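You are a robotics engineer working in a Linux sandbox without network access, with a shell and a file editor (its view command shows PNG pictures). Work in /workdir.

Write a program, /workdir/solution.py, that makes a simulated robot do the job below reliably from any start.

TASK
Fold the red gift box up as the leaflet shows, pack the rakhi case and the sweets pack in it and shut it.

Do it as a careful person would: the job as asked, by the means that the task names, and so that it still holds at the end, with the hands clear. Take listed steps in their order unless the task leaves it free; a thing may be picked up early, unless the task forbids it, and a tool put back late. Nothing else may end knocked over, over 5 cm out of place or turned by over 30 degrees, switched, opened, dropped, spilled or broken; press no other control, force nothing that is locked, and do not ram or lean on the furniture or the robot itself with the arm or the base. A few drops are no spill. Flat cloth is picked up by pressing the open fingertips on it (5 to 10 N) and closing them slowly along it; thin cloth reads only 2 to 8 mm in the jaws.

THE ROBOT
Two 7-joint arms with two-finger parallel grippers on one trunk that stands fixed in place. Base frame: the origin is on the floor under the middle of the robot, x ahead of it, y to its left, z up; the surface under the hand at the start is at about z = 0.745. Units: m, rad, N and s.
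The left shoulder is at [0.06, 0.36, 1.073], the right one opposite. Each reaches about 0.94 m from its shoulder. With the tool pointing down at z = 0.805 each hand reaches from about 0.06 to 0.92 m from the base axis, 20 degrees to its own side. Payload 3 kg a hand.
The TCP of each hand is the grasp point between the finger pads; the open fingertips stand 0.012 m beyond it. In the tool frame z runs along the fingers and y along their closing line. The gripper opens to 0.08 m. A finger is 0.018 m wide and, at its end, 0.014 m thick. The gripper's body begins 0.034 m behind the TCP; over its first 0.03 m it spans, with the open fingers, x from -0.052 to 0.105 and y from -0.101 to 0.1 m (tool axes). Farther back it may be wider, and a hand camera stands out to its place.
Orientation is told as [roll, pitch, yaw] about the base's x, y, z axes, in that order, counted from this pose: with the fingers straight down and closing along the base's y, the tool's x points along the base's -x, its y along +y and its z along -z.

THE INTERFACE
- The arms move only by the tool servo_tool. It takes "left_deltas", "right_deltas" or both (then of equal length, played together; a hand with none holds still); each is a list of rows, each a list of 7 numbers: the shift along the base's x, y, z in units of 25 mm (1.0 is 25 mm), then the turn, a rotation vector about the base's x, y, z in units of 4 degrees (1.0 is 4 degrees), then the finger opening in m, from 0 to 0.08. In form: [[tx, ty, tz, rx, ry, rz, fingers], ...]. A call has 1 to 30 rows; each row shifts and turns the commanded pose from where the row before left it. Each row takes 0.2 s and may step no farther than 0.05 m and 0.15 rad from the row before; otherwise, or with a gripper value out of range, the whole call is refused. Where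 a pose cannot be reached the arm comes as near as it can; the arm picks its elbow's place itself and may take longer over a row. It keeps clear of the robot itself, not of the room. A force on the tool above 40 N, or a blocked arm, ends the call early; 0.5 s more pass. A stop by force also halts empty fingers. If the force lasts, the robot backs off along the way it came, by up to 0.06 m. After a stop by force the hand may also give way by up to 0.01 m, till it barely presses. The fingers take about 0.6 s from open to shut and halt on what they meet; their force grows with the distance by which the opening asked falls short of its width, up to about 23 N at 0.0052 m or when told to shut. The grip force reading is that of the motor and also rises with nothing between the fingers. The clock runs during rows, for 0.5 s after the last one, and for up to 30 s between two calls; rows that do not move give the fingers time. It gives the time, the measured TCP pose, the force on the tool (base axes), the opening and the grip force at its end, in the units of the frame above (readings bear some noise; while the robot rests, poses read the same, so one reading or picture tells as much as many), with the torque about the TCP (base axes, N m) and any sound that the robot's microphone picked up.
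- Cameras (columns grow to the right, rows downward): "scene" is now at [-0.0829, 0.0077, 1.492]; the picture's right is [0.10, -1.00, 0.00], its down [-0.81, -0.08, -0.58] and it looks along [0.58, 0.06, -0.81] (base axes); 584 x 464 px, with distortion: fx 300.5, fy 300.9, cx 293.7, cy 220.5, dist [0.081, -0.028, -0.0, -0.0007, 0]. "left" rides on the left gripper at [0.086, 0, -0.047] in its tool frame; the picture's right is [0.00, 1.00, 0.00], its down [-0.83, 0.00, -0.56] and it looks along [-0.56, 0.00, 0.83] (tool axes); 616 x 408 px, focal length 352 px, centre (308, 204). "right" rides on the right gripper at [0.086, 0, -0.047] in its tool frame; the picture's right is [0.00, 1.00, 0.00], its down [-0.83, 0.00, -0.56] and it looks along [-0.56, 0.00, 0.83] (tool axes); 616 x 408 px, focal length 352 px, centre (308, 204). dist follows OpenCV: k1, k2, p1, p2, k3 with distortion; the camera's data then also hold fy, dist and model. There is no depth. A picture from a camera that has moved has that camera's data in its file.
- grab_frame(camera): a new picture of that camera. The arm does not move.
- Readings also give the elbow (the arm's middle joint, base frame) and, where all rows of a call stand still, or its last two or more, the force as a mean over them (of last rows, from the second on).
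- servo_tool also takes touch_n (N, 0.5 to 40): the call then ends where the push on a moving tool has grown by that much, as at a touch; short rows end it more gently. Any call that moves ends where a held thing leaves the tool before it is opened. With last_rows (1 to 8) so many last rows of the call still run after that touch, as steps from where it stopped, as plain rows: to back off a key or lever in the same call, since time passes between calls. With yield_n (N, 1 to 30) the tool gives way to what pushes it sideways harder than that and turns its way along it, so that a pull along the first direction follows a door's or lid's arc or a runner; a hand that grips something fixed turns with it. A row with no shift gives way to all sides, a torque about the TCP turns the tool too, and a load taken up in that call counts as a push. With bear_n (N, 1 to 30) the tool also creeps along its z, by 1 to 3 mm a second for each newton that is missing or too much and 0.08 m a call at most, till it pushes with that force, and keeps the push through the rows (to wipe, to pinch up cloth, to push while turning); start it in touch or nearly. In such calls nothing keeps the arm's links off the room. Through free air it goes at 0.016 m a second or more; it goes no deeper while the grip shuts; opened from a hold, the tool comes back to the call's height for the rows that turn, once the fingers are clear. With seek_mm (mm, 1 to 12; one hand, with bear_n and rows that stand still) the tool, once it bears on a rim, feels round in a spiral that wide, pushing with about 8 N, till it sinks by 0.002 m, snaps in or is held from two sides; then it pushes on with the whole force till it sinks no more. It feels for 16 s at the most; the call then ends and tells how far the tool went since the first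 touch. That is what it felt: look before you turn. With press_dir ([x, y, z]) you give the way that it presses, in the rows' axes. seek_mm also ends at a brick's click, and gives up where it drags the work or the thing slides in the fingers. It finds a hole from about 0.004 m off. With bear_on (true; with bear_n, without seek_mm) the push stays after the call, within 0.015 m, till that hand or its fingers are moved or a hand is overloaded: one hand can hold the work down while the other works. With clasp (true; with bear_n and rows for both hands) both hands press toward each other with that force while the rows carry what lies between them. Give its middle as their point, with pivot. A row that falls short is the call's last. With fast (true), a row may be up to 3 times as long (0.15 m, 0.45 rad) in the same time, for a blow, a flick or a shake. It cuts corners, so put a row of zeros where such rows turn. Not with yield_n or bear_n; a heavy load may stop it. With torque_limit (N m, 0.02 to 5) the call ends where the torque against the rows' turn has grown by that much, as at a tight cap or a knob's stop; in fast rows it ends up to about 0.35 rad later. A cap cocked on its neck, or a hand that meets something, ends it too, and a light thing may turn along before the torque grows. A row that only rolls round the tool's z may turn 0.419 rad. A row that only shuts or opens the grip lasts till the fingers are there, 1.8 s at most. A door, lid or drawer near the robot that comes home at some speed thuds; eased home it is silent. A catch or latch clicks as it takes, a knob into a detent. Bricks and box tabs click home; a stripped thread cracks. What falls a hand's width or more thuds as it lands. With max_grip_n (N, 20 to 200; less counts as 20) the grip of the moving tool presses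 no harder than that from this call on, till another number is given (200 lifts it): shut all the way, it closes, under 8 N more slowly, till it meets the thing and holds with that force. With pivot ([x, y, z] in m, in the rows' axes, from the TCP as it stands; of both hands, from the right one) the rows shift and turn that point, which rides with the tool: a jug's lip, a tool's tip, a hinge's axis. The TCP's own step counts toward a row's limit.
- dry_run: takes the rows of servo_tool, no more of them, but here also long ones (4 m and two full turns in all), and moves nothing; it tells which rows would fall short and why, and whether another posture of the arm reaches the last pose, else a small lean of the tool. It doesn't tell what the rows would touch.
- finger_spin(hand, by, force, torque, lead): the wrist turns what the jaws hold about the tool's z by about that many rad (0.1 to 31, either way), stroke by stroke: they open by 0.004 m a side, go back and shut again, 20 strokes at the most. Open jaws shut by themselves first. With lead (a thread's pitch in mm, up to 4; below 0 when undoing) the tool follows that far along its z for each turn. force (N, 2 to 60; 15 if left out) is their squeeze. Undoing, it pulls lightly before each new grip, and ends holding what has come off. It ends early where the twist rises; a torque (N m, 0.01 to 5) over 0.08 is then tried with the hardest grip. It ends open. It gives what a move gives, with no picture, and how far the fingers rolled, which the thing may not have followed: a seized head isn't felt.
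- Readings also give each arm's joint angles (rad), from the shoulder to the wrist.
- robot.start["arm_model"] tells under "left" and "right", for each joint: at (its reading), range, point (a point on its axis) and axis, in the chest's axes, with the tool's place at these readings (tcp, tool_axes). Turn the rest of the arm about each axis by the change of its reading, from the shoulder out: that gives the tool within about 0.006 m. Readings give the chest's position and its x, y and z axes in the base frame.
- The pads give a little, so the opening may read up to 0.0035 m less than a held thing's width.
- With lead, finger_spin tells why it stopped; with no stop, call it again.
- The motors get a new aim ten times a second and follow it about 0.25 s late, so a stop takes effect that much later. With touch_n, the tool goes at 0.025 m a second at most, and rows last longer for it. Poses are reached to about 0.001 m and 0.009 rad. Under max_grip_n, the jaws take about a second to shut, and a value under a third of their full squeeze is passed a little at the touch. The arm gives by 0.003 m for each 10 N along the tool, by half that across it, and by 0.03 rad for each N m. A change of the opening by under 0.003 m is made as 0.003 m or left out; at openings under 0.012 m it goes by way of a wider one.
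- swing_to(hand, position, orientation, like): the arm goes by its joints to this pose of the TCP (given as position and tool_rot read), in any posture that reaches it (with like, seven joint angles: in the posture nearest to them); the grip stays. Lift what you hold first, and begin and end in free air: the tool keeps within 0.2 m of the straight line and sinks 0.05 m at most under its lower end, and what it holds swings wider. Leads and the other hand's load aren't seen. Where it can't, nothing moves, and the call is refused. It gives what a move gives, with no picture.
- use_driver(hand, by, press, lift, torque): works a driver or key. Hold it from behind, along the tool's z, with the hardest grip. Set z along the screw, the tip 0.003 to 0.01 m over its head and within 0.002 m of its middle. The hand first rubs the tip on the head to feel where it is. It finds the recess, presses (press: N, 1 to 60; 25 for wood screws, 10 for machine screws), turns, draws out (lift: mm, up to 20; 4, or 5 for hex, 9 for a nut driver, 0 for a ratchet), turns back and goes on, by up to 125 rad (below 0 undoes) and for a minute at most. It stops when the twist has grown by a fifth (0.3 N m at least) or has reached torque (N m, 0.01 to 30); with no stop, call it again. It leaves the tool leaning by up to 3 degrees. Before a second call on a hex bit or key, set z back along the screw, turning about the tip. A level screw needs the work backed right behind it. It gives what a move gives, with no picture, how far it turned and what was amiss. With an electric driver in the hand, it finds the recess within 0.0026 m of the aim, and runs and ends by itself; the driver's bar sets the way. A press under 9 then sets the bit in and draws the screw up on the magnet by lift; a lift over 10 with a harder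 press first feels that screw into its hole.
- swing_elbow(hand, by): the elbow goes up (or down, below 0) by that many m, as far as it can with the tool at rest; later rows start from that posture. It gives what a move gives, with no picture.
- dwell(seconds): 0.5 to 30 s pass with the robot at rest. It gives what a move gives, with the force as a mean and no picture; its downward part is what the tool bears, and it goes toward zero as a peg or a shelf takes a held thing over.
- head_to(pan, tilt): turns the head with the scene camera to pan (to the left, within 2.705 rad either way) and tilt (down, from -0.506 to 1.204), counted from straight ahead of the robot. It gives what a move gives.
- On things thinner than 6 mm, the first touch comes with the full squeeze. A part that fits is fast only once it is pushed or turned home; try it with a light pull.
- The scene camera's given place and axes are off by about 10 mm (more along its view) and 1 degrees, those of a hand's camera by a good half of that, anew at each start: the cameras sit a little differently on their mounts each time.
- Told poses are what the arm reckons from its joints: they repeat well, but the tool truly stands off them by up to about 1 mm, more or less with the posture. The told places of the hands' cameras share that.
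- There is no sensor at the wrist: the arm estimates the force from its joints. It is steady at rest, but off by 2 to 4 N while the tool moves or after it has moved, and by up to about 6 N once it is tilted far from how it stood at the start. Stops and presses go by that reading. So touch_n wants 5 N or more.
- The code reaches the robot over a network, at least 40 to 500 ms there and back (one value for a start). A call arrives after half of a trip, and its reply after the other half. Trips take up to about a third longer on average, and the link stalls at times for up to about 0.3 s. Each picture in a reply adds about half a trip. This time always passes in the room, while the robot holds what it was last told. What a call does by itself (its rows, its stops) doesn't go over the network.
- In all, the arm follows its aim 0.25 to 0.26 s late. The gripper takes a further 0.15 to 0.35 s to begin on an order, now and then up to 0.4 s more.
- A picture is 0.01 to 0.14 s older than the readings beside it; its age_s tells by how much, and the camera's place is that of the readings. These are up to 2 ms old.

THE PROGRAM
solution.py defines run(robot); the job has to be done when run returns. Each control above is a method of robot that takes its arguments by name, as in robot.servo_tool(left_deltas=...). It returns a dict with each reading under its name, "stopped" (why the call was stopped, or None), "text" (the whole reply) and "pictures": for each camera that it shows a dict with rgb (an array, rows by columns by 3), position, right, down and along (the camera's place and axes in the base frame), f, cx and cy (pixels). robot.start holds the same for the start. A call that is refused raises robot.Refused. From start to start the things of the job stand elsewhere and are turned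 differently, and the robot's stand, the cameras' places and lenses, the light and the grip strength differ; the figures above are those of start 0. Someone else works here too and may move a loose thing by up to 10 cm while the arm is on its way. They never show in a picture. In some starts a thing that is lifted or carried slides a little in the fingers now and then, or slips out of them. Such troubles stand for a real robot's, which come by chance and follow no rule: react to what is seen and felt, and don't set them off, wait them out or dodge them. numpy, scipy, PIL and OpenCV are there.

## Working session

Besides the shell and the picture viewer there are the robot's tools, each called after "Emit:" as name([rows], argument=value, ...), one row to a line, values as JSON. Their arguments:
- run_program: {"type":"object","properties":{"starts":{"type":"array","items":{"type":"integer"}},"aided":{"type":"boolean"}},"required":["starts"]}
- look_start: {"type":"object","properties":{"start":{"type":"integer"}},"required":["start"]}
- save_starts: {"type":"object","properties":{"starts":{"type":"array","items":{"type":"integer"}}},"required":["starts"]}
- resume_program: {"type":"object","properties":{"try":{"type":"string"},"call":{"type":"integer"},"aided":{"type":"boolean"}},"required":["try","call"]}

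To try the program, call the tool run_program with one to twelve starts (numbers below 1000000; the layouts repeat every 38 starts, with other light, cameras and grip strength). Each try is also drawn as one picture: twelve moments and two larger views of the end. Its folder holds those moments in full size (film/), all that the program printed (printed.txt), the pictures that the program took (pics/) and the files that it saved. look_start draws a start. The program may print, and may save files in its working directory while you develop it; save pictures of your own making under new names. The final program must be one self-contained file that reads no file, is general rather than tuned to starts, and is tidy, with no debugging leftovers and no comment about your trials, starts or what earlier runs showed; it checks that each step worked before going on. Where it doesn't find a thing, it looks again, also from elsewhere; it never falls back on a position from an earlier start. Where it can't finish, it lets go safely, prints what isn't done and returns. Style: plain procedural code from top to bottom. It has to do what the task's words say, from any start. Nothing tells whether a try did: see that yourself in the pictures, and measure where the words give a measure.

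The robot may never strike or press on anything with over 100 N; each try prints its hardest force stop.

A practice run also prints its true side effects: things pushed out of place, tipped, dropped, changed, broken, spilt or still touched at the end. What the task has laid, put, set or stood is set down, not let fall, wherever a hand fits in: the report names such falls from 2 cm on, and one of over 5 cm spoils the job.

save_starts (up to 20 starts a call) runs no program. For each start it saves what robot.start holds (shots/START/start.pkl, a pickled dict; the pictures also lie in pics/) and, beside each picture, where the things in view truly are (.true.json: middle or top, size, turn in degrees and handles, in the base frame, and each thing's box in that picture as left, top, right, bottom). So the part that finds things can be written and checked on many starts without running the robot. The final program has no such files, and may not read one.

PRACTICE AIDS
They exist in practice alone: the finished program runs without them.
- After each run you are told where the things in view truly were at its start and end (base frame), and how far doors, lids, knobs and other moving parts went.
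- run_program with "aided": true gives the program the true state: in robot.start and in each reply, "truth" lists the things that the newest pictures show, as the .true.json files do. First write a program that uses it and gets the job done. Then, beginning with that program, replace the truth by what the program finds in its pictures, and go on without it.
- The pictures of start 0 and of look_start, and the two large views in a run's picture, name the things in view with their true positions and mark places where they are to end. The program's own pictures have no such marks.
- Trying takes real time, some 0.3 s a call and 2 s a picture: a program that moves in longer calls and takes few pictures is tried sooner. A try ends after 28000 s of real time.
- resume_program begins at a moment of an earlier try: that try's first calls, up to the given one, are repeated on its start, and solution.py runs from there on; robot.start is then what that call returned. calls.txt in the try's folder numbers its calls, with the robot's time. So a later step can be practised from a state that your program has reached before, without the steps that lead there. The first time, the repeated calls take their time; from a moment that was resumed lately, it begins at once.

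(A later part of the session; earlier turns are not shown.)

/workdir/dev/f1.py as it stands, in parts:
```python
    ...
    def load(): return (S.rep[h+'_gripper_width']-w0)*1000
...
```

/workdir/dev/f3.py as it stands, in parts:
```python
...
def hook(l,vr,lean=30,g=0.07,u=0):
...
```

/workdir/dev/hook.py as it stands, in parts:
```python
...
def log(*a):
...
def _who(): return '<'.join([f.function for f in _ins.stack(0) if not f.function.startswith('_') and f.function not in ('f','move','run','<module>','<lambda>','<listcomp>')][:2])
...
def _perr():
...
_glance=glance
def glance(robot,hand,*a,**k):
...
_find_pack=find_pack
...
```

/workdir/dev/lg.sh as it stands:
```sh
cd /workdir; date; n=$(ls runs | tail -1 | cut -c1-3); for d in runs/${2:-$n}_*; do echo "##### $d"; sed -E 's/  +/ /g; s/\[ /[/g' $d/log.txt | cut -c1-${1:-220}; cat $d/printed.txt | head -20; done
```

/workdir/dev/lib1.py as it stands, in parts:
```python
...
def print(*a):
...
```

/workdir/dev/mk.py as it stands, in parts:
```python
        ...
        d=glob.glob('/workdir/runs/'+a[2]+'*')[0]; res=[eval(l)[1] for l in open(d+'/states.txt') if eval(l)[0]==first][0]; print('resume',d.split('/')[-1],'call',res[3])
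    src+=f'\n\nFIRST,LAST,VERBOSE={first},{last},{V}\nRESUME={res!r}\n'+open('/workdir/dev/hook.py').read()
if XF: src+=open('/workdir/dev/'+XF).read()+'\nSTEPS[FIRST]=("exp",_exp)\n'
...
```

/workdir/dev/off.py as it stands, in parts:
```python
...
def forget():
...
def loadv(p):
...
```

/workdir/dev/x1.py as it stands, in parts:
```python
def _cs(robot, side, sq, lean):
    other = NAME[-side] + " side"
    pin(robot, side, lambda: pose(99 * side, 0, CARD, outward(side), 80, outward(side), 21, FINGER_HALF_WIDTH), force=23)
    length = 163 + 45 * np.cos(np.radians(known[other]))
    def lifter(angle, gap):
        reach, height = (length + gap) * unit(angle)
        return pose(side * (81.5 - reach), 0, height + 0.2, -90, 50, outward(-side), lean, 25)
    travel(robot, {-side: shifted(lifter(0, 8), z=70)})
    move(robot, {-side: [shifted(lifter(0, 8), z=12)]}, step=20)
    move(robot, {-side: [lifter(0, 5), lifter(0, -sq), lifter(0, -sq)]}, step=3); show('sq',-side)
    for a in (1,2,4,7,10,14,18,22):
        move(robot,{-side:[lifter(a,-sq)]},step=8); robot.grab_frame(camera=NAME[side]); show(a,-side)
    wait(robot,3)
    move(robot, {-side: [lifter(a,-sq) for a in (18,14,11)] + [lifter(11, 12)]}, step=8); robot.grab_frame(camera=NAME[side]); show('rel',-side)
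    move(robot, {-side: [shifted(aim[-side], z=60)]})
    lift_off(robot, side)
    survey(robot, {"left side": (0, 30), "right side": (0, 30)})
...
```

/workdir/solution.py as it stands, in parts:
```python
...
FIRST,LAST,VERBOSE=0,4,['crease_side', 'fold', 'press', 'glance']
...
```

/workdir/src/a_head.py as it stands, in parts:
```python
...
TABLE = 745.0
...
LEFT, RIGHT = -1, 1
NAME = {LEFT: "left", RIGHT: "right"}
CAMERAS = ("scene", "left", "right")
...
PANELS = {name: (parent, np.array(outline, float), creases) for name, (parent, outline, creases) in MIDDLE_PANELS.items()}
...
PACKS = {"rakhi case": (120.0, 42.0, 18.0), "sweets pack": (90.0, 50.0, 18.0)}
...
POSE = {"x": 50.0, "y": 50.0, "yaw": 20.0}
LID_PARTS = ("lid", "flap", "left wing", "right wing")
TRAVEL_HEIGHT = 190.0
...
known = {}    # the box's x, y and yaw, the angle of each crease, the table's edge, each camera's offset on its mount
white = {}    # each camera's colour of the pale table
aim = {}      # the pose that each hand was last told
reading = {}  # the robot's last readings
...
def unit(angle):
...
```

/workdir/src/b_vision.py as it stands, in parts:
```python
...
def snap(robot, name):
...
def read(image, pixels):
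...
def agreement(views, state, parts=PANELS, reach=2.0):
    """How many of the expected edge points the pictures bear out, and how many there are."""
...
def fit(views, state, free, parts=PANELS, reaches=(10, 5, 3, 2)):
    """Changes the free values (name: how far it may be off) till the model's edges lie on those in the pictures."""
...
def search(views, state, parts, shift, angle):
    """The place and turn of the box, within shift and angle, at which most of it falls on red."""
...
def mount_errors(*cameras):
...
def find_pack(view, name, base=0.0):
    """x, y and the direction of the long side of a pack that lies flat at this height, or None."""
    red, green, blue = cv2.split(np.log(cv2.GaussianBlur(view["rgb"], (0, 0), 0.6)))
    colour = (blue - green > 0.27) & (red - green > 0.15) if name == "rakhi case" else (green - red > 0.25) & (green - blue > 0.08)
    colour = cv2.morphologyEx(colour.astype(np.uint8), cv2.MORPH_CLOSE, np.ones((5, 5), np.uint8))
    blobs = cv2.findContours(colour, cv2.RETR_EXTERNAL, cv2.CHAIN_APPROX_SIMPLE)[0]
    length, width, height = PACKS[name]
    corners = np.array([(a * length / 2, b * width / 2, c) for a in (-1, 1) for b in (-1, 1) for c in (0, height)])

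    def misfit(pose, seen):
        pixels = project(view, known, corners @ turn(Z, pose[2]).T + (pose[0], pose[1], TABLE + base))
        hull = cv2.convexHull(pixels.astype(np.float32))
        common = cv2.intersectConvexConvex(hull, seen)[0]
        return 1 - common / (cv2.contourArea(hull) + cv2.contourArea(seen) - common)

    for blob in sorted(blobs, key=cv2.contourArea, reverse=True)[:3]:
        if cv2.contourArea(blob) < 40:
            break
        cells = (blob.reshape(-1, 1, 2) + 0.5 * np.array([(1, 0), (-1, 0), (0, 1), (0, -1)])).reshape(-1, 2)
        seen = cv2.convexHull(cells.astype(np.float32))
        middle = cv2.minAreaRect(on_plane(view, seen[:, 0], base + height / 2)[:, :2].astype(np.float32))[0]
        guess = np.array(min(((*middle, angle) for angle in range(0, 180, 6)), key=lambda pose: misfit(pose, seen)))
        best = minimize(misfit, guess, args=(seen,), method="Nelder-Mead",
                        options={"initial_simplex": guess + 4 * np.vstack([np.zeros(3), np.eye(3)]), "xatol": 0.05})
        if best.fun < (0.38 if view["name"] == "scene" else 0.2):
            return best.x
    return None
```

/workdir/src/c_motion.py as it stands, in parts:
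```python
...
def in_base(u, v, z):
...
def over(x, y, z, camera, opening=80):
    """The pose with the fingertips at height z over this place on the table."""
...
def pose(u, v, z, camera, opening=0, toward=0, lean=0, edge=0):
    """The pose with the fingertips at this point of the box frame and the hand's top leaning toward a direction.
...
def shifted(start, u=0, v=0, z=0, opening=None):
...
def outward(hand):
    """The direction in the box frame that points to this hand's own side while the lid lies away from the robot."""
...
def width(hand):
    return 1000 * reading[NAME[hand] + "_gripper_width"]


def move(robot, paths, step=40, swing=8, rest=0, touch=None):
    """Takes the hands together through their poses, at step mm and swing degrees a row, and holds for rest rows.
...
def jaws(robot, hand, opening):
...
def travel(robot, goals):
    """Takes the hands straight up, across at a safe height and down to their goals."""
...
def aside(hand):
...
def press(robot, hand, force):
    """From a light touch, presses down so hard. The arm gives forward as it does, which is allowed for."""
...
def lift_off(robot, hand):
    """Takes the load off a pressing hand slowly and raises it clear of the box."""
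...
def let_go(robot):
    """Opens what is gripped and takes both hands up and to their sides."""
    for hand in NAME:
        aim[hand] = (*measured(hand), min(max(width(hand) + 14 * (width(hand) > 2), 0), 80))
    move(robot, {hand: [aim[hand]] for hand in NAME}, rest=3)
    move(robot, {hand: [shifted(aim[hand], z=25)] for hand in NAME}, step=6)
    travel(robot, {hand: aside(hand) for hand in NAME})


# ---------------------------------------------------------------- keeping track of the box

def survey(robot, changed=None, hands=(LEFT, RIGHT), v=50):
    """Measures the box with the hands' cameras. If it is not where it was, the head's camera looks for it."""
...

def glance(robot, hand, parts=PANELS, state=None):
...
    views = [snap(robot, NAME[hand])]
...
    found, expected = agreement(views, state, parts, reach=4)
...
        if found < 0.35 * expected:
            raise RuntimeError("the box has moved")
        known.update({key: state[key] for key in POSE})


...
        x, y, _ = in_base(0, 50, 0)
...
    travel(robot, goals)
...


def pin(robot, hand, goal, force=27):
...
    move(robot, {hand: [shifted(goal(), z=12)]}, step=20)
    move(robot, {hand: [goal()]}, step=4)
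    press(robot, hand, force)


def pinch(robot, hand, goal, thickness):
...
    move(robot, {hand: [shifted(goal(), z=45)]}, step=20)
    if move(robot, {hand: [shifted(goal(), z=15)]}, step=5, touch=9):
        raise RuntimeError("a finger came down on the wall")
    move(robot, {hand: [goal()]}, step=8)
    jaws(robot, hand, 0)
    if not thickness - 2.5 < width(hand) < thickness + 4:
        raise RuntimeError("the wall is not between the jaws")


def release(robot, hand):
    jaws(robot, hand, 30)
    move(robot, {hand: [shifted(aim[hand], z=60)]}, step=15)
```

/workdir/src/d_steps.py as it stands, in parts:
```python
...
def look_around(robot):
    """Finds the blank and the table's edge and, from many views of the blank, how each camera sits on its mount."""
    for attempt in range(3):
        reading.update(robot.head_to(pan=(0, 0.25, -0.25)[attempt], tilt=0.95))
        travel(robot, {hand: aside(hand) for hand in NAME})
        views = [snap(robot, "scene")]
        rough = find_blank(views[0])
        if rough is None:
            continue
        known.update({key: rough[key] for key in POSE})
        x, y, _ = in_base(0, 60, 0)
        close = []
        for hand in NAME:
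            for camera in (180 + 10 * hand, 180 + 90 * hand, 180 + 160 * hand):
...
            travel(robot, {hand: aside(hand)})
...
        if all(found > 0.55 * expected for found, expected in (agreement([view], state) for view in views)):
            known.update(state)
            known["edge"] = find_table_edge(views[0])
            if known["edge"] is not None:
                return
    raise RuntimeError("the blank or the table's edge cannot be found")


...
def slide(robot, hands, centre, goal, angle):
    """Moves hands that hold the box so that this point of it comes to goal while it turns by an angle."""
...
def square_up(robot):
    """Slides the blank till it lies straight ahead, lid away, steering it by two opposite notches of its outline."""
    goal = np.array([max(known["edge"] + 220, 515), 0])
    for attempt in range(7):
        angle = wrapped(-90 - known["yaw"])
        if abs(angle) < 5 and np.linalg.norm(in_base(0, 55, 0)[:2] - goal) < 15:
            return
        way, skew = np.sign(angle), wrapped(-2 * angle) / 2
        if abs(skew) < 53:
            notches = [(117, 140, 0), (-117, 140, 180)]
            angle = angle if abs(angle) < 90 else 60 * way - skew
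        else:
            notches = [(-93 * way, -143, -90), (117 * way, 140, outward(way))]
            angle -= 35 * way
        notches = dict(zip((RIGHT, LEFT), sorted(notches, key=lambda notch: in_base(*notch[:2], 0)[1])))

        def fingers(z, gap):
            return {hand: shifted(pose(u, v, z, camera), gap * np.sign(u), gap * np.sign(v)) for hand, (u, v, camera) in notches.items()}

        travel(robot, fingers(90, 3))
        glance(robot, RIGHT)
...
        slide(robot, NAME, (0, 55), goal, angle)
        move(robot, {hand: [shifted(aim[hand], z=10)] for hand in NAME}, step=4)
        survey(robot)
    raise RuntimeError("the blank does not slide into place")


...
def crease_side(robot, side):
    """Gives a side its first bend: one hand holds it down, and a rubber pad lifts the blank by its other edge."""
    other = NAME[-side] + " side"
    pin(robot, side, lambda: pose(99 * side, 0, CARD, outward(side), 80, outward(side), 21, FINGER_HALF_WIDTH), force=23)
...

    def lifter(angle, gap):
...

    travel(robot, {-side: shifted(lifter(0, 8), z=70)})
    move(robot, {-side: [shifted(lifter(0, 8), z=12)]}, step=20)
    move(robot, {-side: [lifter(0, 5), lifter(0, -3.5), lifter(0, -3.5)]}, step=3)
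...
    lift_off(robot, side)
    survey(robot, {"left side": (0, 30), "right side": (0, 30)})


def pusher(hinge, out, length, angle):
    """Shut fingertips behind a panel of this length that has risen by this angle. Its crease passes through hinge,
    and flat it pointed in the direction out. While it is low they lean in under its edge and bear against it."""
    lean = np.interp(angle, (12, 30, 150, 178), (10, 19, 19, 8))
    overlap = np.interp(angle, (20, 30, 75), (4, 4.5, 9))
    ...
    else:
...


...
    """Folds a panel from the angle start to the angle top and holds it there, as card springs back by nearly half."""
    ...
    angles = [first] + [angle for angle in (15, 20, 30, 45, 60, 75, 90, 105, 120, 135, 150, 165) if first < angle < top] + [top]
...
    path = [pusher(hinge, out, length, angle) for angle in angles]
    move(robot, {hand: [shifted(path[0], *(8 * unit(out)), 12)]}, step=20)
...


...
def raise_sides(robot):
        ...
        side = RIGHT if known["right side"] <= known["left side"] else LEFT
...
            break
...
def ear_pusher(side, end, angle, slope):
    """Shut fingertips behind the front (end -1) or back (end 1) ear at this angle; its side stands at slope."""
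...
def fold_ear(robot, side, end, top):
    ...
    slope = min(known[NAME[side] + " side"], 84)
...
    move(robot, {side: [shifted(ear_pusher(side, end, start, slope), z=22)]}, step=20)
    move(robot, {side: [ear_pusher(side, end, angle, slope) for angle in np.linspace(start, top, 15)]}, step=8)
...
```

```bash
cd /workdir && python3 - <<'E'
p='src/c_motion.py'; s=open(p).read()
a=s.index('def glance('); b=s.index('def release(')
s=s[:a]+'''def glance(robot, hand, parts=PANELS, state=None):
    """Refines the box's pose from where this hand hovers, and makes sure that the box is still there."""
    views = [snap(robot, NAME[hand])]
    state = fit(views, {**known, **(state or {})}, {"x": 1.5, "y": 1.5, "yaw": 0.4}, parts, reaches=(12, 6, 3))
    found, expected = agreement(views, state, parts, reach=4)
    if expected >= 25:
        if found < 0.35 * expected:
            raise RuntimeError("the box has moved")
        known.update({key: state[key] for key in POSE})


def approach(robot, hand, goal, height=90, **seen):
    """Brings the hand to this height over the pose goal and glances at the box. An idle hand makes way."""
    goals = {hand: shifted(goal, z=height)}
    if aim[-hand][0][2] > TABLE + TRAVEL_HEIGHT - 10:
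        x, y, _ = in_base(0, 50, 0)
        goals[-hand] = over(min(x, 600), y + 260 * hand, 240, 180 - 90 * hand)
    travel(robot, goals)
    glance(robot, hand, **seen)


def pin(robot, hand, goal, force=27):
    """Holds the box down on the table with this hand's fingertips; goal() gives their pose."""
    approach(robot, hand, goal())
    move(robot, {hand: [shifted(goal(), z=12)]}, step=20)
    move(robot, {hand: [goal()]}, step=4)
    press(robot, hand, force)


def pinch(robot, hand, goal, thickness):
    """Takes a standing wall of the box between the jaws; goal() gives their pose."""
    approach(robot, hand, goal())
    move(robot, {hand: [shifted(goal(), z=45)]}, step=20)
    if move(robot, {hand: [shifted(goal(), z=15)]}, step=5, touch=9):
        raise RuntimeError("a finger came down on the wall")
    move(robot, {hand: [goal()]}, step=8)
    jaws(robot, hand, 0)
    if not thickness - 2.5 < width(hand) < thickness + 4:
        raise RuntimeError("the wall is not between the jaws")


'''+s[b:]
open(p,'w').write(s)

p='src/d_steps.py'; s=open(p).read()
s=s.replace('''        for hand in NAME:
            for camera in (180 + 10 * hand, 180 + 90 * hand, 180 + 160 * hand):
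                out = 165 * unit(camera)
                travel(robot, {hand: over(min(x + out[0], 620), y + out[1], 250, camera)})
                views.append(snap(robot, NAME[hand]))
            travel(robot, {hand: aside(hand)})
        state = fit(views, search(views[1:], known, PANELS, 60, 10), {**POSE, **mount_errors(*CAMERAS)},
                    reaches=(24, 16, 10, 6, 4, 3, 2))
        if all(found > 0.55 * expected for found, expected in (agreement([view], state) for view in views)):
''','''        close = []
        for hand in NAME:
            for camera in (180 + 10 * hand, 180 + 90 * hand, 180 + 160 * hand):
                for group, out, height in ((views, 165 * unit(camera), 250), (close, 40 * unit(camera), 100)):
                    travel(robot, {hand: over(min(x + out[0], 620), y + out[1], height, camera)})
                    group.append(snap(robot, NAME[hand]))
            travel(robot, {hand: aside(hand)})
        free = {**POSE, **mount_errors(*CAMERAS)}
        state = fit(views, search(views[1:], known, PANELS, 60, 10), free, reaches=(24, 16, 10, 6, 4))
        state = fit(views + close, state, free, reaches=(10, 6, 4, 3, 2))
        if all(found > 0.55 * expected for found, expected in (agreement([view], state) for view in views)):
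''')
s=s.replace('''        if glance(robot, LEFT) and glance(robot, RIGHT):
            move(robot, {hand: [goal] for hand, goal in fingers(12, 3).items()}, step=20)
            move(robot, {hand: [fingers(1.4, 3)[hand], fingers(1.4, 0)[hand]] for hand in NAME}, step=4)
            slide(robot, NAME, (0, 55), goal, angle)
            move(robot, {hand: [shifted(aim[hand], z=10)] for hand in NAME}, step=4)
        survey(robot)
''','''        glance(robot, RIGHT)
        move(robot, {hand: [fingers(12, 3)[hand]] for hand in NAME}, step=20)
        move(robot, {hand: [fingers(1.3, 3)[hand], fingers(1.3, 0)[hand]] for hand in NAME}, step=4)
        slide(robot, NAME, (0, 55), goal, angle)
        move(robot, {hand: [shifted(aim[hand], z=10)] for hand in NAME}, step=4)
        survey(robot)
''')
a=s.index('    length = 163 + 45'); b=s.index('def pusher(')
s=s[:a]+'''    reach, rise = (163, 0) + 45 * unit(known[other])

    def lifter(angle, gap):
        out, up = (reach + gap) * unit(angle)
        return pose(side * (81.5 - out), 0, up + max(rise - 6, 0.2), -90, 50, outward(-side), 3.5, 25)

    travel(robot, {-side: shifted(lifter(0, 8), z=70)})
    move(robot, {-side: [shifted(lifter(0, 8), z=12)]}, step=20)
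    move(robot, {-side: [lifter(0, 5), lifter(0, -3.5), lifter(0, -3.5)]}, step=3)
    move(robot, {-side: [lifter(angle, -3.5) for angle in (0.4, 1, 2, 3, 4, 6, 8, 10, 12, 14, 16, 18, 20, 22)]}, step=8, rest=16)
    move(robot, {-side: [lifter(angle, -3.5) for angle in (19, 16, 13, 11)]}, step=6)
    lift_off(robot, side)
    survey(robot, {"left side": (0, 30), "right side": (0, 30)})


'''+s[b:]
s=s.replace('''def fold(robot, hand, hinge, out, length, start, top, seconds, lid_held=False):''','''def fold(robot, hand, hinge, out, length, start, top, seconds, **seen):''')
s=s.replace('''    travel(robot, {hand: shifted(pusher(hinge, out, length, first), *(8 * unit(out)), 90)})
    if not (glance(robot, hand, LID_PARTS, {"back wall": 0, "lid": 0}) if lid_held else glance(robot, hand)):
        raise RuntimeError("the box has moved")
''','''    approach(robot, hand, shifted(pusher(hinge, out, length, first), *(8 * unit(out))), **seen)
''')
s=s.replace('''    travel(robot, {side: shifted(ear_pusher(side, end, start, slope), z=60)})
    if not glance(robot, side):
        raise RuntimeError("the box has moved")
''','''    approach(robot, side, ear_pusher(side, end, start, slope), 60)
''')
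s=s.replace('''if known[NAME[side] + " side"] > 8:''','''if known[NAME[side] + " side"] > 7:''')
open(p,'w').write(s)

p='dev/hook.py'; s=open(p).read()
s=s.replace('''    b=np.array([known[x] for x in POSE]); r=_glance(robot,hand,*a,**k); d=np.array([known[x] for x in POSE])-b
    if not r or abs(d).max()>1.2 or 'glance' in VERBOSE: log('  #%d glance'%_N[0],_who(),r,d,_perr())
    return r''','''    b=np.array([known[x] for x in POSE]); _glance(robot,hand,*a,**k); d=np.array([known[x] for x in POSE])-b
    if abs(d).max()>1.2 or 'glance' in VERBOSE: log('  #%d glance'%_N[0],NAME[hand],d,_perr())''')
open(p,'w').write(s)
E
python3 dev/mk.py 0 4 -v crease_side,fold,press,glance
```

```text
(no output)
```

Emit:
run_program(starts=[28], aided=true)

```text
start 28: the program ran to its end; ended at 9 s after 5 calls; force stops 0; side effects: none; picture: runs/056_start28/film.png
truly, at the start (base frame, m): red gift box middle [0.448, -0.031, 0.746], turned -123.0 degrees; rakhi case middle [0.478, 0.246, 0.754], turned 172.0 degrees; red gift box inside top [0.45, -0.032, 0.748], turned -123.0 degrees; sweets pack middle [0.444, -0.319, 0.754], turned -96.0 degrees; red gift box right lid wing middle [0.563, -0.216, 0.746], turned to 0.0 degrees (shut 90.0, open 0.0); red gift box left side middle [0.504, 0.056, 0.746], turned to 0.0 degrees (shut 90.0, open 0.0); red gift box left back ear middle [0.587, 0.003, 0.746], turned to 0.0 degrees (shut 90.0, open 0.0); red gift box left front ear middle [0.419, 0.111, 0.746], turned to -0.0 degrees (shut 90.0, open 0.0); red gift box right back ear middle [0.476, -0.172, 0.746], turned to 0.0 degrees (shut 90.0, open 0.0); red gift box lid flap middle [0.687, -0.183, 0.746], turned to 0.0 degrees (shut 90.0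, open 0.0); red gift box lid middle [0.611, -0.135, 0.746], turned to 0.0 degrees (shut 90.0, open 0.0); red gift box left lid wing middle [0.664, -0.058, 0.746], turned to 0.0 degrees (shut 90.0, open 0.0); red gift box back wall middle [0.532, -0.085, 0.746], turned to -0.0 degrees (shut 90.0, open 0.0); orange t-shirt middle [0.671, 0.405, 0.777], its own corners (two of the hem, then the upper outer ends) [[0.592, 0.4, 0.746], [0.664, 0.408, 0.746], [0.72, 0.306, 0.746], [0.616, 0.482, 0.746]], the middle of its top edge [0.755, 0.382, 0.75], 20% lying open; red gift box front wall middle [0.365, 0.022, 0.746], turned to -0.0 degrees (shut 90.0, open 0.0); red gift box right side middle [0.392, -0.119, 0.746], turned to 0.0 degrees (shut 90.0, open 0.0)
truly, at the end (base frame, m): red gift box middle [0.448, -0.031, 0.746], turned -123.0 degrees; rakhi case middle [0.478, 0.246, 0.754], turned 172.0 degrees; red gift box inside top [0.45, -0.032, 0.748], turned -123.0 degrees; sweets pack middle [0.444, -0.319, 0.754], turned -96.0 degrees; red gift box right lid wing middle [0.563, -0.216, 0.746], turned to 0.0 degrees (shut 90.0, open 0.0); red gift box right back ear middle [0.476, -0.172, 0.746], turned to 0.0 degrees (shut 90.0, open 0.0); orange t-shirt middle [0.671, 0.405, 0.777], its own corners (two of the hem, then the upper outer ends) [[0.592, 0.4, 0.746], [0.664, 0.408, 0.746], [0.72, 0.306, 0.746], [0.616, 0.482, 0.746]], the middle of its top edge [0.755, 0.382, 0.75], 20% lying open; red gift box lid middle [0.611, -0.135, 0.746], turned to 0.0 degrees (shut 90.0, open 0.0); red gift box left front ear middle [0.419, 0.111, 0.746], turned to -0.0 degrees (shut 90.0, open 0.0); red gift box right side middle [0.392, -0.119, 0.746], turned to 0.0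 degrees (shut 90.0, open 0.0); red gift box back wall middle [0.532, -0.085, 0.746], turned to -0.0 degrees (shut 90.0, open 0.0); red gift box lid flap middle [0.687, -0.183, 0.746], turned to 0.0 degrees (shut 90.0, open 0.0); red gift box left side middle [0.504, 0.056, 0.746], turned to 0.0 degrees (shut 90.0, open 0.0); red gift box left lid wing middle [0.664, -0.058, 0.746], turned to 0.0 degrees (shut 90.0, open 0.0); red gift box right front ear middle [0.307, -0.064, 0.746], turned to -0.0 degrees (shut 90.0, open 0.0); red gift box wall top middle [0.343, 0.036, 0.746], turned to -0.0 degrees (shut 90.0, open 0.0)
truly, parts that move: red gift box right lid wing turns from 90 (shut) to 0 (open) degrees: 0 at the start, 0 to 0 on the way, 0 at the end; red gift box left side turns from 90 (shut) to 0 (open) degrees: 0 at the start, 0 to 0 on the way, 0 at the end; red gift box left back ear turns from 90 (shut) to 0 (open) degrees: 0 at the start, 0 to 0 on the way, 0 at the end; red gift box left front ear turns from 90 (shut) to 0 (open) degrees: -0 at the start, -0 to -0 on the way, -0 at the end; red gift box right back ear turns from 90 (shut) to 0 (open) degrees: 0 at the start, 0 to 0 on the way, 0 at the end; red gift box lid flap turns from 90 (shut) to 0 (open) degrees: 0 at the start, 0 to 0 on the way, 0 at the end; red gift box lid turns from 90 (shut) to 0 (open) degrees: 0 at the start, 0 to 0 on the way, 0 at the end; red gift box left lid wing turns from 90 (shut) to 0 (open) degrees: 0 at the start, 0 to 0 on the way, 0 at the end
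Stopped while finding the blank: 0.0801 is not a number from 0 to 0.08. Not done: finding the blank, making room, laying the blank straight, raising the sides, turning the ears in, end.
```

```bash
bash /workdir/dev/lg.sh 200
```

```text
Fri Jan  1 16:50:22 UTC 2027
##### runs/056_start28
== step 0 look_around t=0 call=0
FAIL Refused('0.0801 is not a number from 0 to 0.08')
END box(0,0,0) err(-448.0,31.0,123.0) LS=0 RS=0 LFE=-0 RFE=-0 LBE=0 RBE=0 FW=-0 WT=-0 BW=-0 LID=0 LW=0 RW=0 FL=0 edge None
Stopped while finding the blank: 0.0801 is not a number from 0 to 0.08. Not done: finding the blank, making room, laying the blank straight, raising the sides, turning the ears in, end.
```

```bash
cd /workdir && python3 - <<'E'
p='src/c_motion.py'; s=open(p).read()
s=s.replace('''    return 1000 * reading[NAME[hand] + "_gripper_width"]''','''    return float(np.clip(1000 * reading[NAME[hand] + "_gripper_width"], 0, 80))''')
s=s.replace("min(max(width(hand) + 14 * (width(hand) > 2), 0), 80)","min(width(hand) + 14 * (width(hand) > 2), 80)")
open(p,'w').write(s)
E
python3 dev/mk.py 0 4 -v crease_side,fold,press,glance
```

```text
(no output)
```

Emit:
run_program(starts=[28], aided=true)

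```text
start 28: the program ran to its end; ended at 134 s after 72 calls; force stops 0; side effects: none; picture: runs/057_start28/film.png
truly, at the start (base frame, m): red gift box middle [0.448, -0.031, 0.746], turned -123.0 degrees; rakhi case middle [0.478, 0.246, 0.754], turned 172.0 degrees; red gift box inside top [0.45, -0.032, 0.748], turned -123.0 degrees; sweets pack middle [0.444, -0.319, 0.754], turned -96.0 degrees; red gift box right lid wing middle [0.563, -0.216, 0.746], turned to 0.0 degrees (shut 90.0, open 0.0); red gift box left side middle [0.504, 0.056, 0.746], turned to 0.0 degrees (shut 90.0, open 0.0); red gift box left back ear middle [0.587, 0.003, 0.746], turned to 0.0 degrees (shut 90.0, open 0.0); red gift box left front ear middle [0.419, 0.111, 0.746], turned to -0.0 degrees (shut 90.0, open 0.0); red gift box right back ear middle [0.476, -0.172, 0.746], turned to 0.0 degrees (shut 90.0, open 0.0); red gift box lid flap middle [0.687, -0.183, 0.746], turned to 0.0 degrees (shut 90.0, open 0.0); red gift box lid middle [0.611, -0.135, 0.746], turned to 0.0 degrees (shut 90.0, open 0.0); red gift box left lid wing middle [0.664, -0.058, 0.746], turned to 0.0 degrees (shut 90.0, open 0.0); red gift box back wall middle [0.532, -0.085, 0.746], turned to -0.0 degrees (shut 90.0, open 0.0); orange t-shirt middle [0.671, 0.405, 0.777], its own corners (two of the hem, then the upper outer ends) [[0.592, 0.4, 0.746], [0.664, 0.408, 0.746], [0.72, 0.306, 0.746], [0.616, 0.482, 0.746]], the middle of its top edge [0.755, 0.382, 0.75], 20% lying open; red gift box front wall middle [0.365, 0.022, 0.746], turned to -0.0 degrees (shut 90.0, open 0.0); red gift box right side middle [0.392, -0.119, 0.746], turned to 0.0 degrees (shut 90.0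, open 0.0)
truly, at the end (base frame, m): red gift box middle [0.448, -0.031, 0.746], turned -123.0 degrees; rakhi case middle [0.44, 0.374, 0.754], turned 180.0 degrees; red gift box inside top [0.45, -0.032, 0.748], turned -123.0 degrees; sweets pack middle [0.444, -0.319, 0.754], turned -96.0 degrees; red gift box right lid wing middle [0.563, -0.216, 0.746], turned to 0.0 degrees (shut 90.0, open 0.0); red gift box right back ear middle [0.476, -0.172, 0.746], turned to 0.0 degrees (shut 90.0, open 0.0); orange t-shirt middle [0.671, 0.405, 0.777], its own corners (two of the hem, then the upper outer ends) [[0.592, 0.4, 0.746], [0.664, 0.408, 0.746], [0.72, 0.306, 0.746], [0.616, 0.482, 0.746]], the middle of its top edge [0.755, 0.382, 0.75], 20% lying open; red gift box lid middle [0.611, -0.135, 0.746], turned to 0.0 degrees (shut 90.0, open 0.0); red gift box left front ear middle [0.419, 0.111, 0.746], turned to -0.0 degrees (shut 90.0, open 0.0); red gift box right side middle [0.392, -0.119, 0.746], turned to 0.0 degrees (shut 90.0, open 0.0); red gift box back wall middle [0.532, -0.085, 0.746], turned to -0.0 degrees (shut 90.0, open 0.0); red gift box lid flap middle [0.687, -0.183, 0.746], turned to 0.0 degrees (shut 90.0, open 0.0); red gift box left side middle [0.504, 0.056, 0.746], turned to 0.0 degrees (shut 90.0, open 0.0); red gift box left lid wing middle [0.664, -0.058, 0.746], turned to 0.0 degrees (shut 90.0, open 0.0); red gift box right front ear middle [0.307, -0.064, 0.746], turned to -0.0 degrees (shut 90.0, open 0.0); red gift box wall top middle [0.343, 0.036, 0.746], turned to -0.0 degrees (shut 90.0, open 0.0)
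truly, parts that move: red gift box right lid wing turns from 90 (shut) to 0 (open) degrees: 0 at the start, 0 to 0 on the way, 0 at the end; red gift box left side turns from 90 (shut) to 0 (open) degrees: 0 at the start, 0 to 0 on the way, 0 at the end; red gift box left back ear turns from 90 (shut) to 0 (open) degrees: 0 at the start, 0 to 0 on the way, 0 at the end; red gift box left front ear turns from 90 (shut) to 0 (open) degrees: -0 at the start, -0 to -0 on the way, -0 at the end; red gift box right back ear turns from 90 (shut) to 0 (open) degrees: 0 at the start, 0 to 0 on the way, 0 at the end; red gift box lid flap turns from 90 (shut) to 0 (open) degrees: 0 at the start, 0 to 0 on the way, 0 at the end; red gift box lid turns from 90 (shut) to 0 (open) degrees: 0 at the start, 0 to 0 on the way, 0 at the end; red gift box left lid wing turns from 90 (shut) to 0 (open) degrees: 0 at the start, 0 to 0 on the way, 0 at the end
Stopped while making room: the sweets pack cannot be gripped. Not done: making room, laying the blank straight, raising the sides, turning the ears in, end.
```

```bash
bash /workdir/dev/lg.sh 200
```

```text
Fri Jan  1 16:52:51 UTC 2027
##### runs/057_start28
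== step 0 look_around t=0 call=0
== step 1 clear_table t=61 call=30
 #49 pack right sweets pack None 
 #53 pack right sweets pack None 
 #57 pack right sweets pack None 
 #61 pack right sweets pack None 
 #65 pack right sweets pack None 
 #69 pack right sweets pack None 
FAIL RuntimeError('the sweets pack cannot be gripped')
END box(448,-32,-123) err(0.2,-0.8,0.5) LS=0 RS=0 LFE=-0 RFE=-0 LBE=0 RBE=0 FW=-0 WT=-0 IW=0 BW=-0 LID=0 LW=0 RW=0 FL=0 edge 241.0
Stopped while making room: the sweets pack cannot be gripped. Not done: making room, laying the blank straight, raising the sides, turning the ears in, end.
```

```bash
cd /workdir && ls runs/057_start28/pics | grep png | tr '\n' ' '; cat dev/mont.py; cat dev/off.py
```

```text
000_left.png 000_right.png 000_scene.png 004_scene.png 008_left.png 010_left.png 013_left.png 016_left.png 018_left.png 021_left.png 025_right.png 027_right.png 030_right.png 032_right.png 035_right.png 037_right.png 042_scene.png 044_left.png 047_left.png 059_scene.png 061_scene.png 063_right.png 066_scene.png 068_right.png 071_scene.png 073_right.png 075_scene.png 077_right.png 079_scene.png 081_right.png 083_scene.png 085_right.png import sys,cv2,numpy as np
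d=sys.argv[1]; ims=[cv2.imread(f'{d}/pics/{n}.png') for n in sys.argv[2:]]
ims=[cv2.resize(i,(500,int(500*408/616))) for i in ims]
for i,n in zip(ims,sys.argv[2:]): cv2.putText(i,n,(5,18),0,0.6,(255,255,0),2)
while len(ims)%3: ims.append(ims[0]*0)
cv2.imwrite('/tmp/m.png',np.vstack([np.hstack(ims[i:i+3]) for i in range(0,len(ims),3)]))
import sys,json,glob,time,os
exec(open('/workdir/src/a_head.py').read()+open('/workdir/src/b_vision.py').read())
np.set_printoptions(precision=2,suppress=True)
def forget():
    white.clear(); known.clear(); known.update({n:0.0 for n in PANELS},x=0.0,y=0.0,yaw=0.0); known.update({(c,i):0.0 for c in CAMERAS for i in range(6)})
def loadv(p):
    c=json.load(open(p+'.json')); c['rgb']=cv2.imread(p+'.png')[:,:,::-1]; return make_view(p.split('_')[-1],c)
def views_of(d): return [loadv(p[:-4]) for p in sorted(glob.glob(d+'/pics/*.png'))]
def overlay(v,st,parts=PANELS,k=2,reach=2):
    im=cv2.resize(np.clip(v['rgb'][:,:,::-1],0,255).astype(np.uint8),None,fx=k,fy=k,interpolation=cv2.INTER_CUBIC)
    m,px,n=visible_marks(v,st,parts,True); f=red_ends(v,px,n,reach)
    for p,x in zip(px,f): cv2.circle(im,tuple(int(round(a)) for a in (p+0.5)*k-0.5),1 if k<2 else 2,(0,255,0) if np.isfinite(x) else (255,120,0),-1)
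    return im
```

```bash
cd /workdir && python3 dev/mont.py runs/057_start28 044_left 047_left 061_scene 063_right 068_right 037_right
```

```text
(no output)
```

View /tmp/m.png

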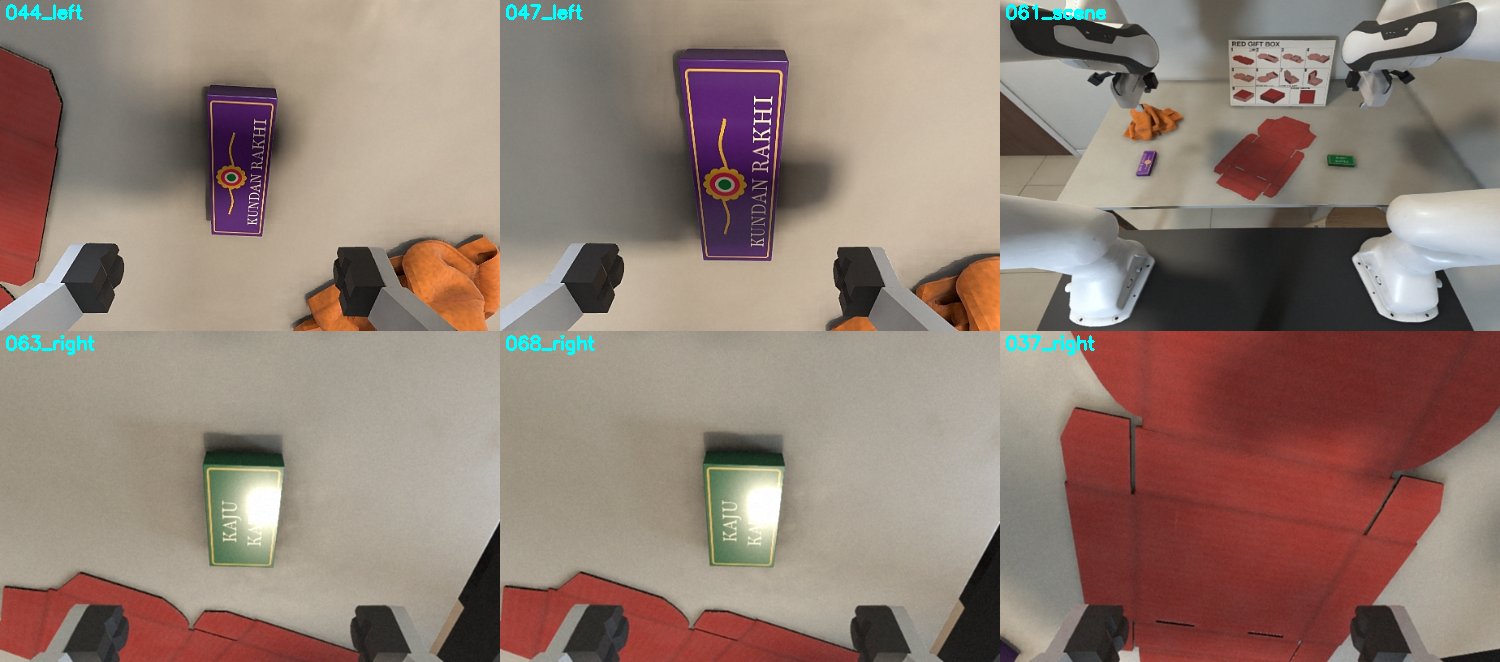

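```bash
cd /workdir && python3 - <<'E'
p='src/b_vision.py'; s=open(p).read()
a=s.index('    colour = (blue - green > 0.27)'); b=s.index('    length, width, height = PACKS[name]')
s=s[:a]+'''    tint = np.minimum((blue - green) / 0.27, (red - green) / 0.15) if name == "rakhi case" else \\
        np.minimum((green - red) / 0.25, (green - blue) / 0.1)
    glare = green > np.percentile(green, 50) - 0.35
    colour = cv2.morphologyEx(((tint > 1) | (glare & (tint > 0.35))).astype(np.uint8), cv2.MORPH_CLOSE, np.ones((5, 5), np.uint8))
    blobs = cv2.findContours(colour, cv2.RETR_EXTERNAL, cv2.CHAIN_APPROX_SIMPLE)[0]
'''+s[b:]
open(p,'w').write(s)
E
cat > /tmp/t.py <<'E'
exec(open('/workdir/dev/off.py').read())
st=[eval(l)[1] for l in open('/workdir/runs/057_start28/states.txt')][1]
forget(); known.update(st[0]); white.update({k:np.array(v) for k,v in st[1].items()})
for n,p in (('044_left','rakhi case'),('047_left','rakhi case'),('061_scene','sweets pack'),('063_right','sweets pack'),('068_right','sweets pack')):
    v=loadv('/workdir/runs/057_start28/pics/'+n); print(n,find_pack(v,p))
# all shots
bad=0;errs=[]
for d in sorted(glob.glob('/workdir/shots/*')):
    forget()
    for f in sorted(glob.glob(d+'/pics/*.true.json')):
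        v=loadv(f[:-10]); T=json.load(open(f)); T=T['things'] if isinstance(T,dict) else T; T={t['name']:t for t in T}
        for p in PACKS:
            r=find_pack(v,p)
            if r is not None:
                e=np.linalg.norm(r[:2]-1000*np.array(T[p]['centre'][:2])) if p in T else 999
                errs.append(e)
                if e>35: print('FAR',d[-3:],v['name'],p,r,e)
            elif p in T and v['name']=='scene': bad+=1; print('miss',d[-3:],p,end='; ')
print(len(errs),bad,np.percentile(errs,[50,90]))
E
python3 /tmp/t.py
```

```text
044_left [477.7  245.95 172.38]
047_left [477.84 246.18 172.58]
061_scene [ 444.39 -319.95   83.85]
063_right [ 443.69 -318.43   84.16]
068_right [ 443.59 -318.46   84.13]
FAR /25 scene rakhi case [533.98 284.57 146.34] 36.03540164257562
FAR s/3 scene rakhi case [679.67 355.89 163.74] 38.6441008758954
FAR /30 scene rakhi case [517.08 258.36   0.16] 35.76127905647784
112 0 [10.13 28.67]
```

```bash
cd /workdir && cat dev/e19.py; for r in 031 032 033; do echo == $r; grep -v "^[a-z_ ]*:" runs/$r*/log.txt | sed -E 's/LS=.*FW=/FW=/; s/ +/ /g; s/\(\[.*//' | cut -c1-120 | paste - - | head -16; done
```

```text
def snd():
    for l in S.rep['text'].split('\n'):
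        if 'click' in l or 'sound' in l: print('SND',l[:200])
def run(robot):
    init(robot)
    setbox(angles('start',('scene',)))
    h='right'; S.cmd[h][2]=0
    p0=S.cmd[h][0].copy(); R0_=S.cmd[h][1].copy(); c=p0+R0_@[0,0,0.004]
    for a in (2,4,6,8,10):
        Q=S.B@rv([0,-D(a),0])@S.B.T
        ok=go(h,c+Q@(p0-c)+[0,0,0.00015*a],Q@R0_,0,w=0.02,hold=3); pr(str(a),h); snd()
        angles('',(h,))
        if not ok: return
    go(h,g=0.016,hold=4); snd(); angles('open16',(h,))
    go(h,g=0.03,hold=4); angles('open40',(h,))
    up(h,0.1); angles('up',(h,)); unpin(-1)
    go(h,W(170,-100,150))
    angles('end',('scene','left','right'))
== 031
start t=298 FW=88.7 WT=97.9 IW=40.4 LW=1.4 	(18, 0.04) r tip [ 44.9 -74.3 17.2] err [-0.1 -0.3 -0.8] F [0.8 3.6 1.1] w 0.0402
 t=300 FW=88.6 WT=97.6 IW=55.8 LW=1.4 	(11, 0.04) r tip [ 45.5 -73.1 9.2] err [ 0.5 -0.6 -1.8] F [1.3 3.4 0.5] w 0.04
 t=302 FW=88.6 WT=97.4 IW=60.0 LW=1.4 	(6, 0.04) r tip [ 45.9 -71.8 4.6] err [ 0.9 -0.8 -1.4] F [1.1 3. 1.9] w 0.04
 t=304 FW=88.6 WT=97.1 IW=61.0 LW=1.4 	(6, 0.034) r tip [ 45. -69.4 3.3] err [-0.1 -1.4 -2.7] F [ 0.6 2.8 -1.5] w 0.0346
 t=306 FW=88.6 WT=96.7 IW=61.2 LW=1.4 	(6, 0.028) r tip [ 45.8 -66.9 3.9] err [ 0.6 -0.7 -2.1] F [-0.1 4. -1.9] w 0.0281
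 t=308 FW=88.6 WT=96.2 IW=62.2 LW=1.4 	(6, 0.022) r tip [ 45.3 -68.6 3.9] err [ 0.2 -0.6 -2.1] F [ 1.6 6. -0.9] w 0.0246
 t=309 FW=88.6 WT=90.4 IW=70.7 LW=1.4 	(6, 0.016) r tip [ 45.2 -71.7 4.3] err [ 0.1 -0.7 -1.7] F [ 0.5 5. -0.9] w 0.0193
 t=311 FW=88.6 WT=78.8 IW=88.7 LW=1.4 	(6, 0.012) r tip [ 44.8 -74.8 4.6] err [-0.2 -1.8 -1.4] F [1.1 2.3 0.8] w 0.0127
 t=313 FW=89.6 WT=70.1 IW=105.8 LW=1.4 	(6, 0.0) r tip [ 45.2 -75.8 4.2] err [ 0.2 -2.7 -1.8] F [ 0.2 -0.7 1.7] w 0.0092
 t=315 FW=90.3 WT=70.7 IW=109.4 LW=1.4 	open16 t=317 FW=89.8 WT=69.7 IW=108.5 LW=1.4 
open40 t=319 FW=89.8 WT=69.7 IW=108.5 LW=1.4 	end t=324 FW=51.6 WT=54.7 IW=63.2 LW=1.3 
== 032
start t=315 FW=90.3 WT=70.7 LW=1.4 	2 r tip [ 47.1 -73.5 4.3] err [ 0.2 0.1 -0.4] F [ 1.5 -2.5 1.5] w 0.0092
 t=316 FW=90.4 WT=71.5 LW=1.4 	4 r tip [ 47.8 -73.3 4.4] err [ 0.8 0.3 -0.6] F [ 2.9 -1.9 -0.5] w 0.0092
 t=318 FW=90.3 WT=72.7 IW=107.5 LW=1.4 	6 r tip [ 47.8 -73.2 4.4] err [ 0.9 0.4 -0.9] F [ 3. -1.7 -0.5] w 0.0092
 t=320 FW=90.3 WT=72.9 IW=107.3 LW=1.3 	8 r tip [ 47.9 -73.2 4.4] err [ 1.1 0.4 -1.2] F [ 3. -1.6 -0.4] w 0.0092
 t=322 FW=90.3 WT=73.1 IW=107.1 LW=1.3 	10 r tip [ 47.9 -73.2 4.4] err [ 1.2 0.4 -1.4] F [ 2.9 -1.5 -0.4] w 0.0092
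 t=323 FW=90.3 WT=73.3 IW=106.9 LW=1.3 	open16 t=325 FW=89.5 WT=77.0 IW=101.8 LW=1.3 
open40 t=327 FW=89.5 WT=78.9 IW=100.0 LW=1.3 	up t=329 FW=89.5 WT=78.9 IW=100.0 LW=1.3 
end t=333 FW=89.5 WT=78.9 IW=100.0 LW=1.3 	
== 033
start t=334 FW=89.5 WT=78.9 IW=100.0 LW=1.3 	50 r tip [ 0.3 -72.2 50. ] err [ 0.2 -0.2 0. ] F [ 0.4 0.8 -1.1] w 0.0
 t=338 FW=89.5 WT=78.9 IW=100.0 LW=1.3 RW=1.3 	NOTE heard: click, click
48.5 r tip [ 0.1 -72. 49. ] err [0. 0. 0.5] F [1.4 0.8 1.6] w 0.0	SND heard: click, click
 t=339 FW=89.5 WT=80.6 IW=98.4 LW=1.3 RW=1.3 	47 r tip [ 0.1 -72. 48.8] err [0. 0. 1.8] F [2.1 0.2 4.5] w 0.0
 t=341 FW=89.5 WT=80.6 IW=98.4 LW=1.3 RW=1.3 	45 r tip [ 0.3 -71.1 48.6] err [0.3 0.8 3.6] F [4. 0.6 8.3] w 0.0
 t=342 FW=90.3 WT=80.6 IW=98.4 LW=1.3 RW=1.3 	43 r tip [ 0.3 -70.8 48.1] err [0.3 1.1 5.1] F [ 5.4 0.5 12.9] w 0.0
 t=344 FW=90.5 WT=84.7 IW=94.4 LW=1.3 RW=1.3 	40 r tip [ -0.1 -70.8 47.9] err [-0.1 1.1 7.9] F [ 6.9 -1.2 18.8] w 0.0
 t=345 FW=90.6 WT=88.2 IW=90.9 LW=1.3 RW=1.3 	37 r tip [ -0.1 -70.6 47.5] err [-0.1 1.3 10.5] F [ 8.8 -2.9 26.7] w 0.0
 t=347 FW=90.6 WT=91.9 IW=87.1 LW=1.3 RW=1.3 	right joints allow a turn about the tool's z of: [3.665, -3.665]
head pan, tilt: [-0.012, 0.909]	up t=348 FW=89.4 WT=92.0 IW=87.1 LW=1.3 RW=1.3 
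end t=350 FW=89.4 WT=92.0 IW=87.1 LW=1.3 RW=1.3 	
```

```bash
cd /workdir && grep -n "fold_flap\|pin2\|carry(" dev/e2[2-8].py | cut -c1-330; grep -h "rest\|^top\|^back\|^FL\|^LW\|^RW" runs/03[4-9]*/log.txt runs/04[0-5]*/log.txt | sed -E 's/LS=.*IW=[0-9.]*//; s/ +/ /g' | cut -c1-130 | head -30
```

```text
dev/e22.py:5:    pin2('left',180,-50,175,0.07,26); fold_flap('right',(50,264.8),(0,1),35.7,top=115,wait=8); lift_off('left'); play({'right':[(W(200,100,170),ori(0),0)],'left':[(W(-200,100,170),ori(180),0)]}); setbox(angles('FL',('scene',)))
dev/e26.py:5:    grip_front(-1,30); carry('left',(0.41,0.05),-180); ungrip(-1); go('left',W(0,-170,170)); setbox(angles('turned',('scene',)))
back t=369 LS=90.0 RS=90.1 LFE=89.6 RBE=83.6 FW=89.5 WT=92.2 ([0.481, -0.023, 0.747], -89.0, 0)
RW t=372 LS=90.0 RS=90.1 LFE=89.6 RBE=83.6 FW=89.5 WT=92.2 RW=8.2 ([0.481, -0.024, 0.747], -89.0, 0)
top t=366 BW=-2.3 LID=2.0 LW=1.3 RW=37.9 ([0.482, -0.043, 0.8], -89.0, 39)
back t=372 LS=90.0 RS=90.1 LFE=89.6 LBE=83.5 RBE=83.6 FW=89.9 WT=92.0 LW=1.3 RW=18.1 ([0.482, -0.024, 0.748], -89.0, 1)
top t=385 LS=90.0 RS=90.1 LFE=89.6 LBE=83.2 RBE=83.3 FW=89.4 WT=91.9 BW=-1.5 LID=2.3 LW=1.3 RW=18.1 FL=29.3 ([0.517, -0.023, 0.878
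back t=394 LS=90.0 RS=90.1 LFE=89.6 RBE=83.3 FW=89.5 WT=91.9 LW=1.3 RW=18.1 FL=13.1 ([0.483, -0.023, 0.747], -89.0, 0)
FL t=402 LS=90.0 RS=90.1 LFE=89.6 LBE=83.2 RBE=83.3 FW=89.3 WT=90.6 LW=1.3 RW=18.0 FL=13.1 ([0.482, -0.023, 0.747], -89.0, 0)
top t=417 BW=-1.0 LID=0.8 LW=37.3 RW=18.0 FL=13.1 ([0.482, -0.002, 0.798], -90.0, 39)
back t=424 LW=17.7 FL=13.1 ([0.483, -0.022, 0.748], -89.0, 1)
LW t=431 LW=17.7 RW=18.0 ([0.483, -0.022, 0.747], -89.0, 0)
RW t=460 LW=17.7 RW=89.2 FL=13.0 ([0.482, -0.022, 0.746], -89.0, 0)
LW t=490 LW=88.5 RW=89.2 FL=13.0 ([0.481, -0.022, 0.747], -89.0, 0)
FL t=562 LS=90.0 RS=90.1 LBE=83.2 RBE=83.3 FW=89.4 WT=88.4 LW=88.5 RW=89.2 FL=103.6 ([0.389, -0.024, 0.747], -89.0, 0)
rest t=608 BW=38.1 LW=88.5 RW=89.2 FL=103.5 ([0.389, -0.023, 0.746], -89.0, 0)
FL t=544 LS=90.0 RS=90.1 LBE=83.2 RBE=83.3 FW=89.4 WT=88.4 LW=88.5 RW=89.2 FL=101.9 ([0.389, -0.024, 0.747], -89.0, 0)
rest t=570 LS=89.7 RS=89.8 LBE=84.8 RBE=84.9 FW=89.4 WT=87.4 BW=34.3 LW=88.5 RW=89.2 FL=101.7 ([0.39, -0.023, 0.746], -89.0, 0)
FL t=547 LS=90.0 RS=90.1 LBE=83.2 RBE=83.3 FW=89.4 WT=88.4 LW=88.5 RW=89.2 FL=93.8 ([0.389, -0.024, 0.747], -89.0, 0)
rest t=572 LS=89.7 RS=89.8 LBE=84.7 RBE=84.8 FW=89.4 WT=87.4 BW=34.3 LW=88.5 RW=89.2 FL=93.7 ([0.39, -0.022, 0.746], -89.0, 0)
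FL t=541 LS=90.0 RS=90.1 LBE=83.2 RBE=83.3 FW=89.4 WT=88.4 LW=88.5 RW=89.2 FL=62.4 ([0.389, -0.024, 0.747], -89.0, 0)
rest t=567 LS=89.7 RS=89.8 LBE=84.7 RBE=84.8 FW=89.4 WT=87.5 BW=33.8 LW=88.5 RW=89.2 FL=62.2 ([0.389, -0.023, 0.746], -90.0, 0)
```

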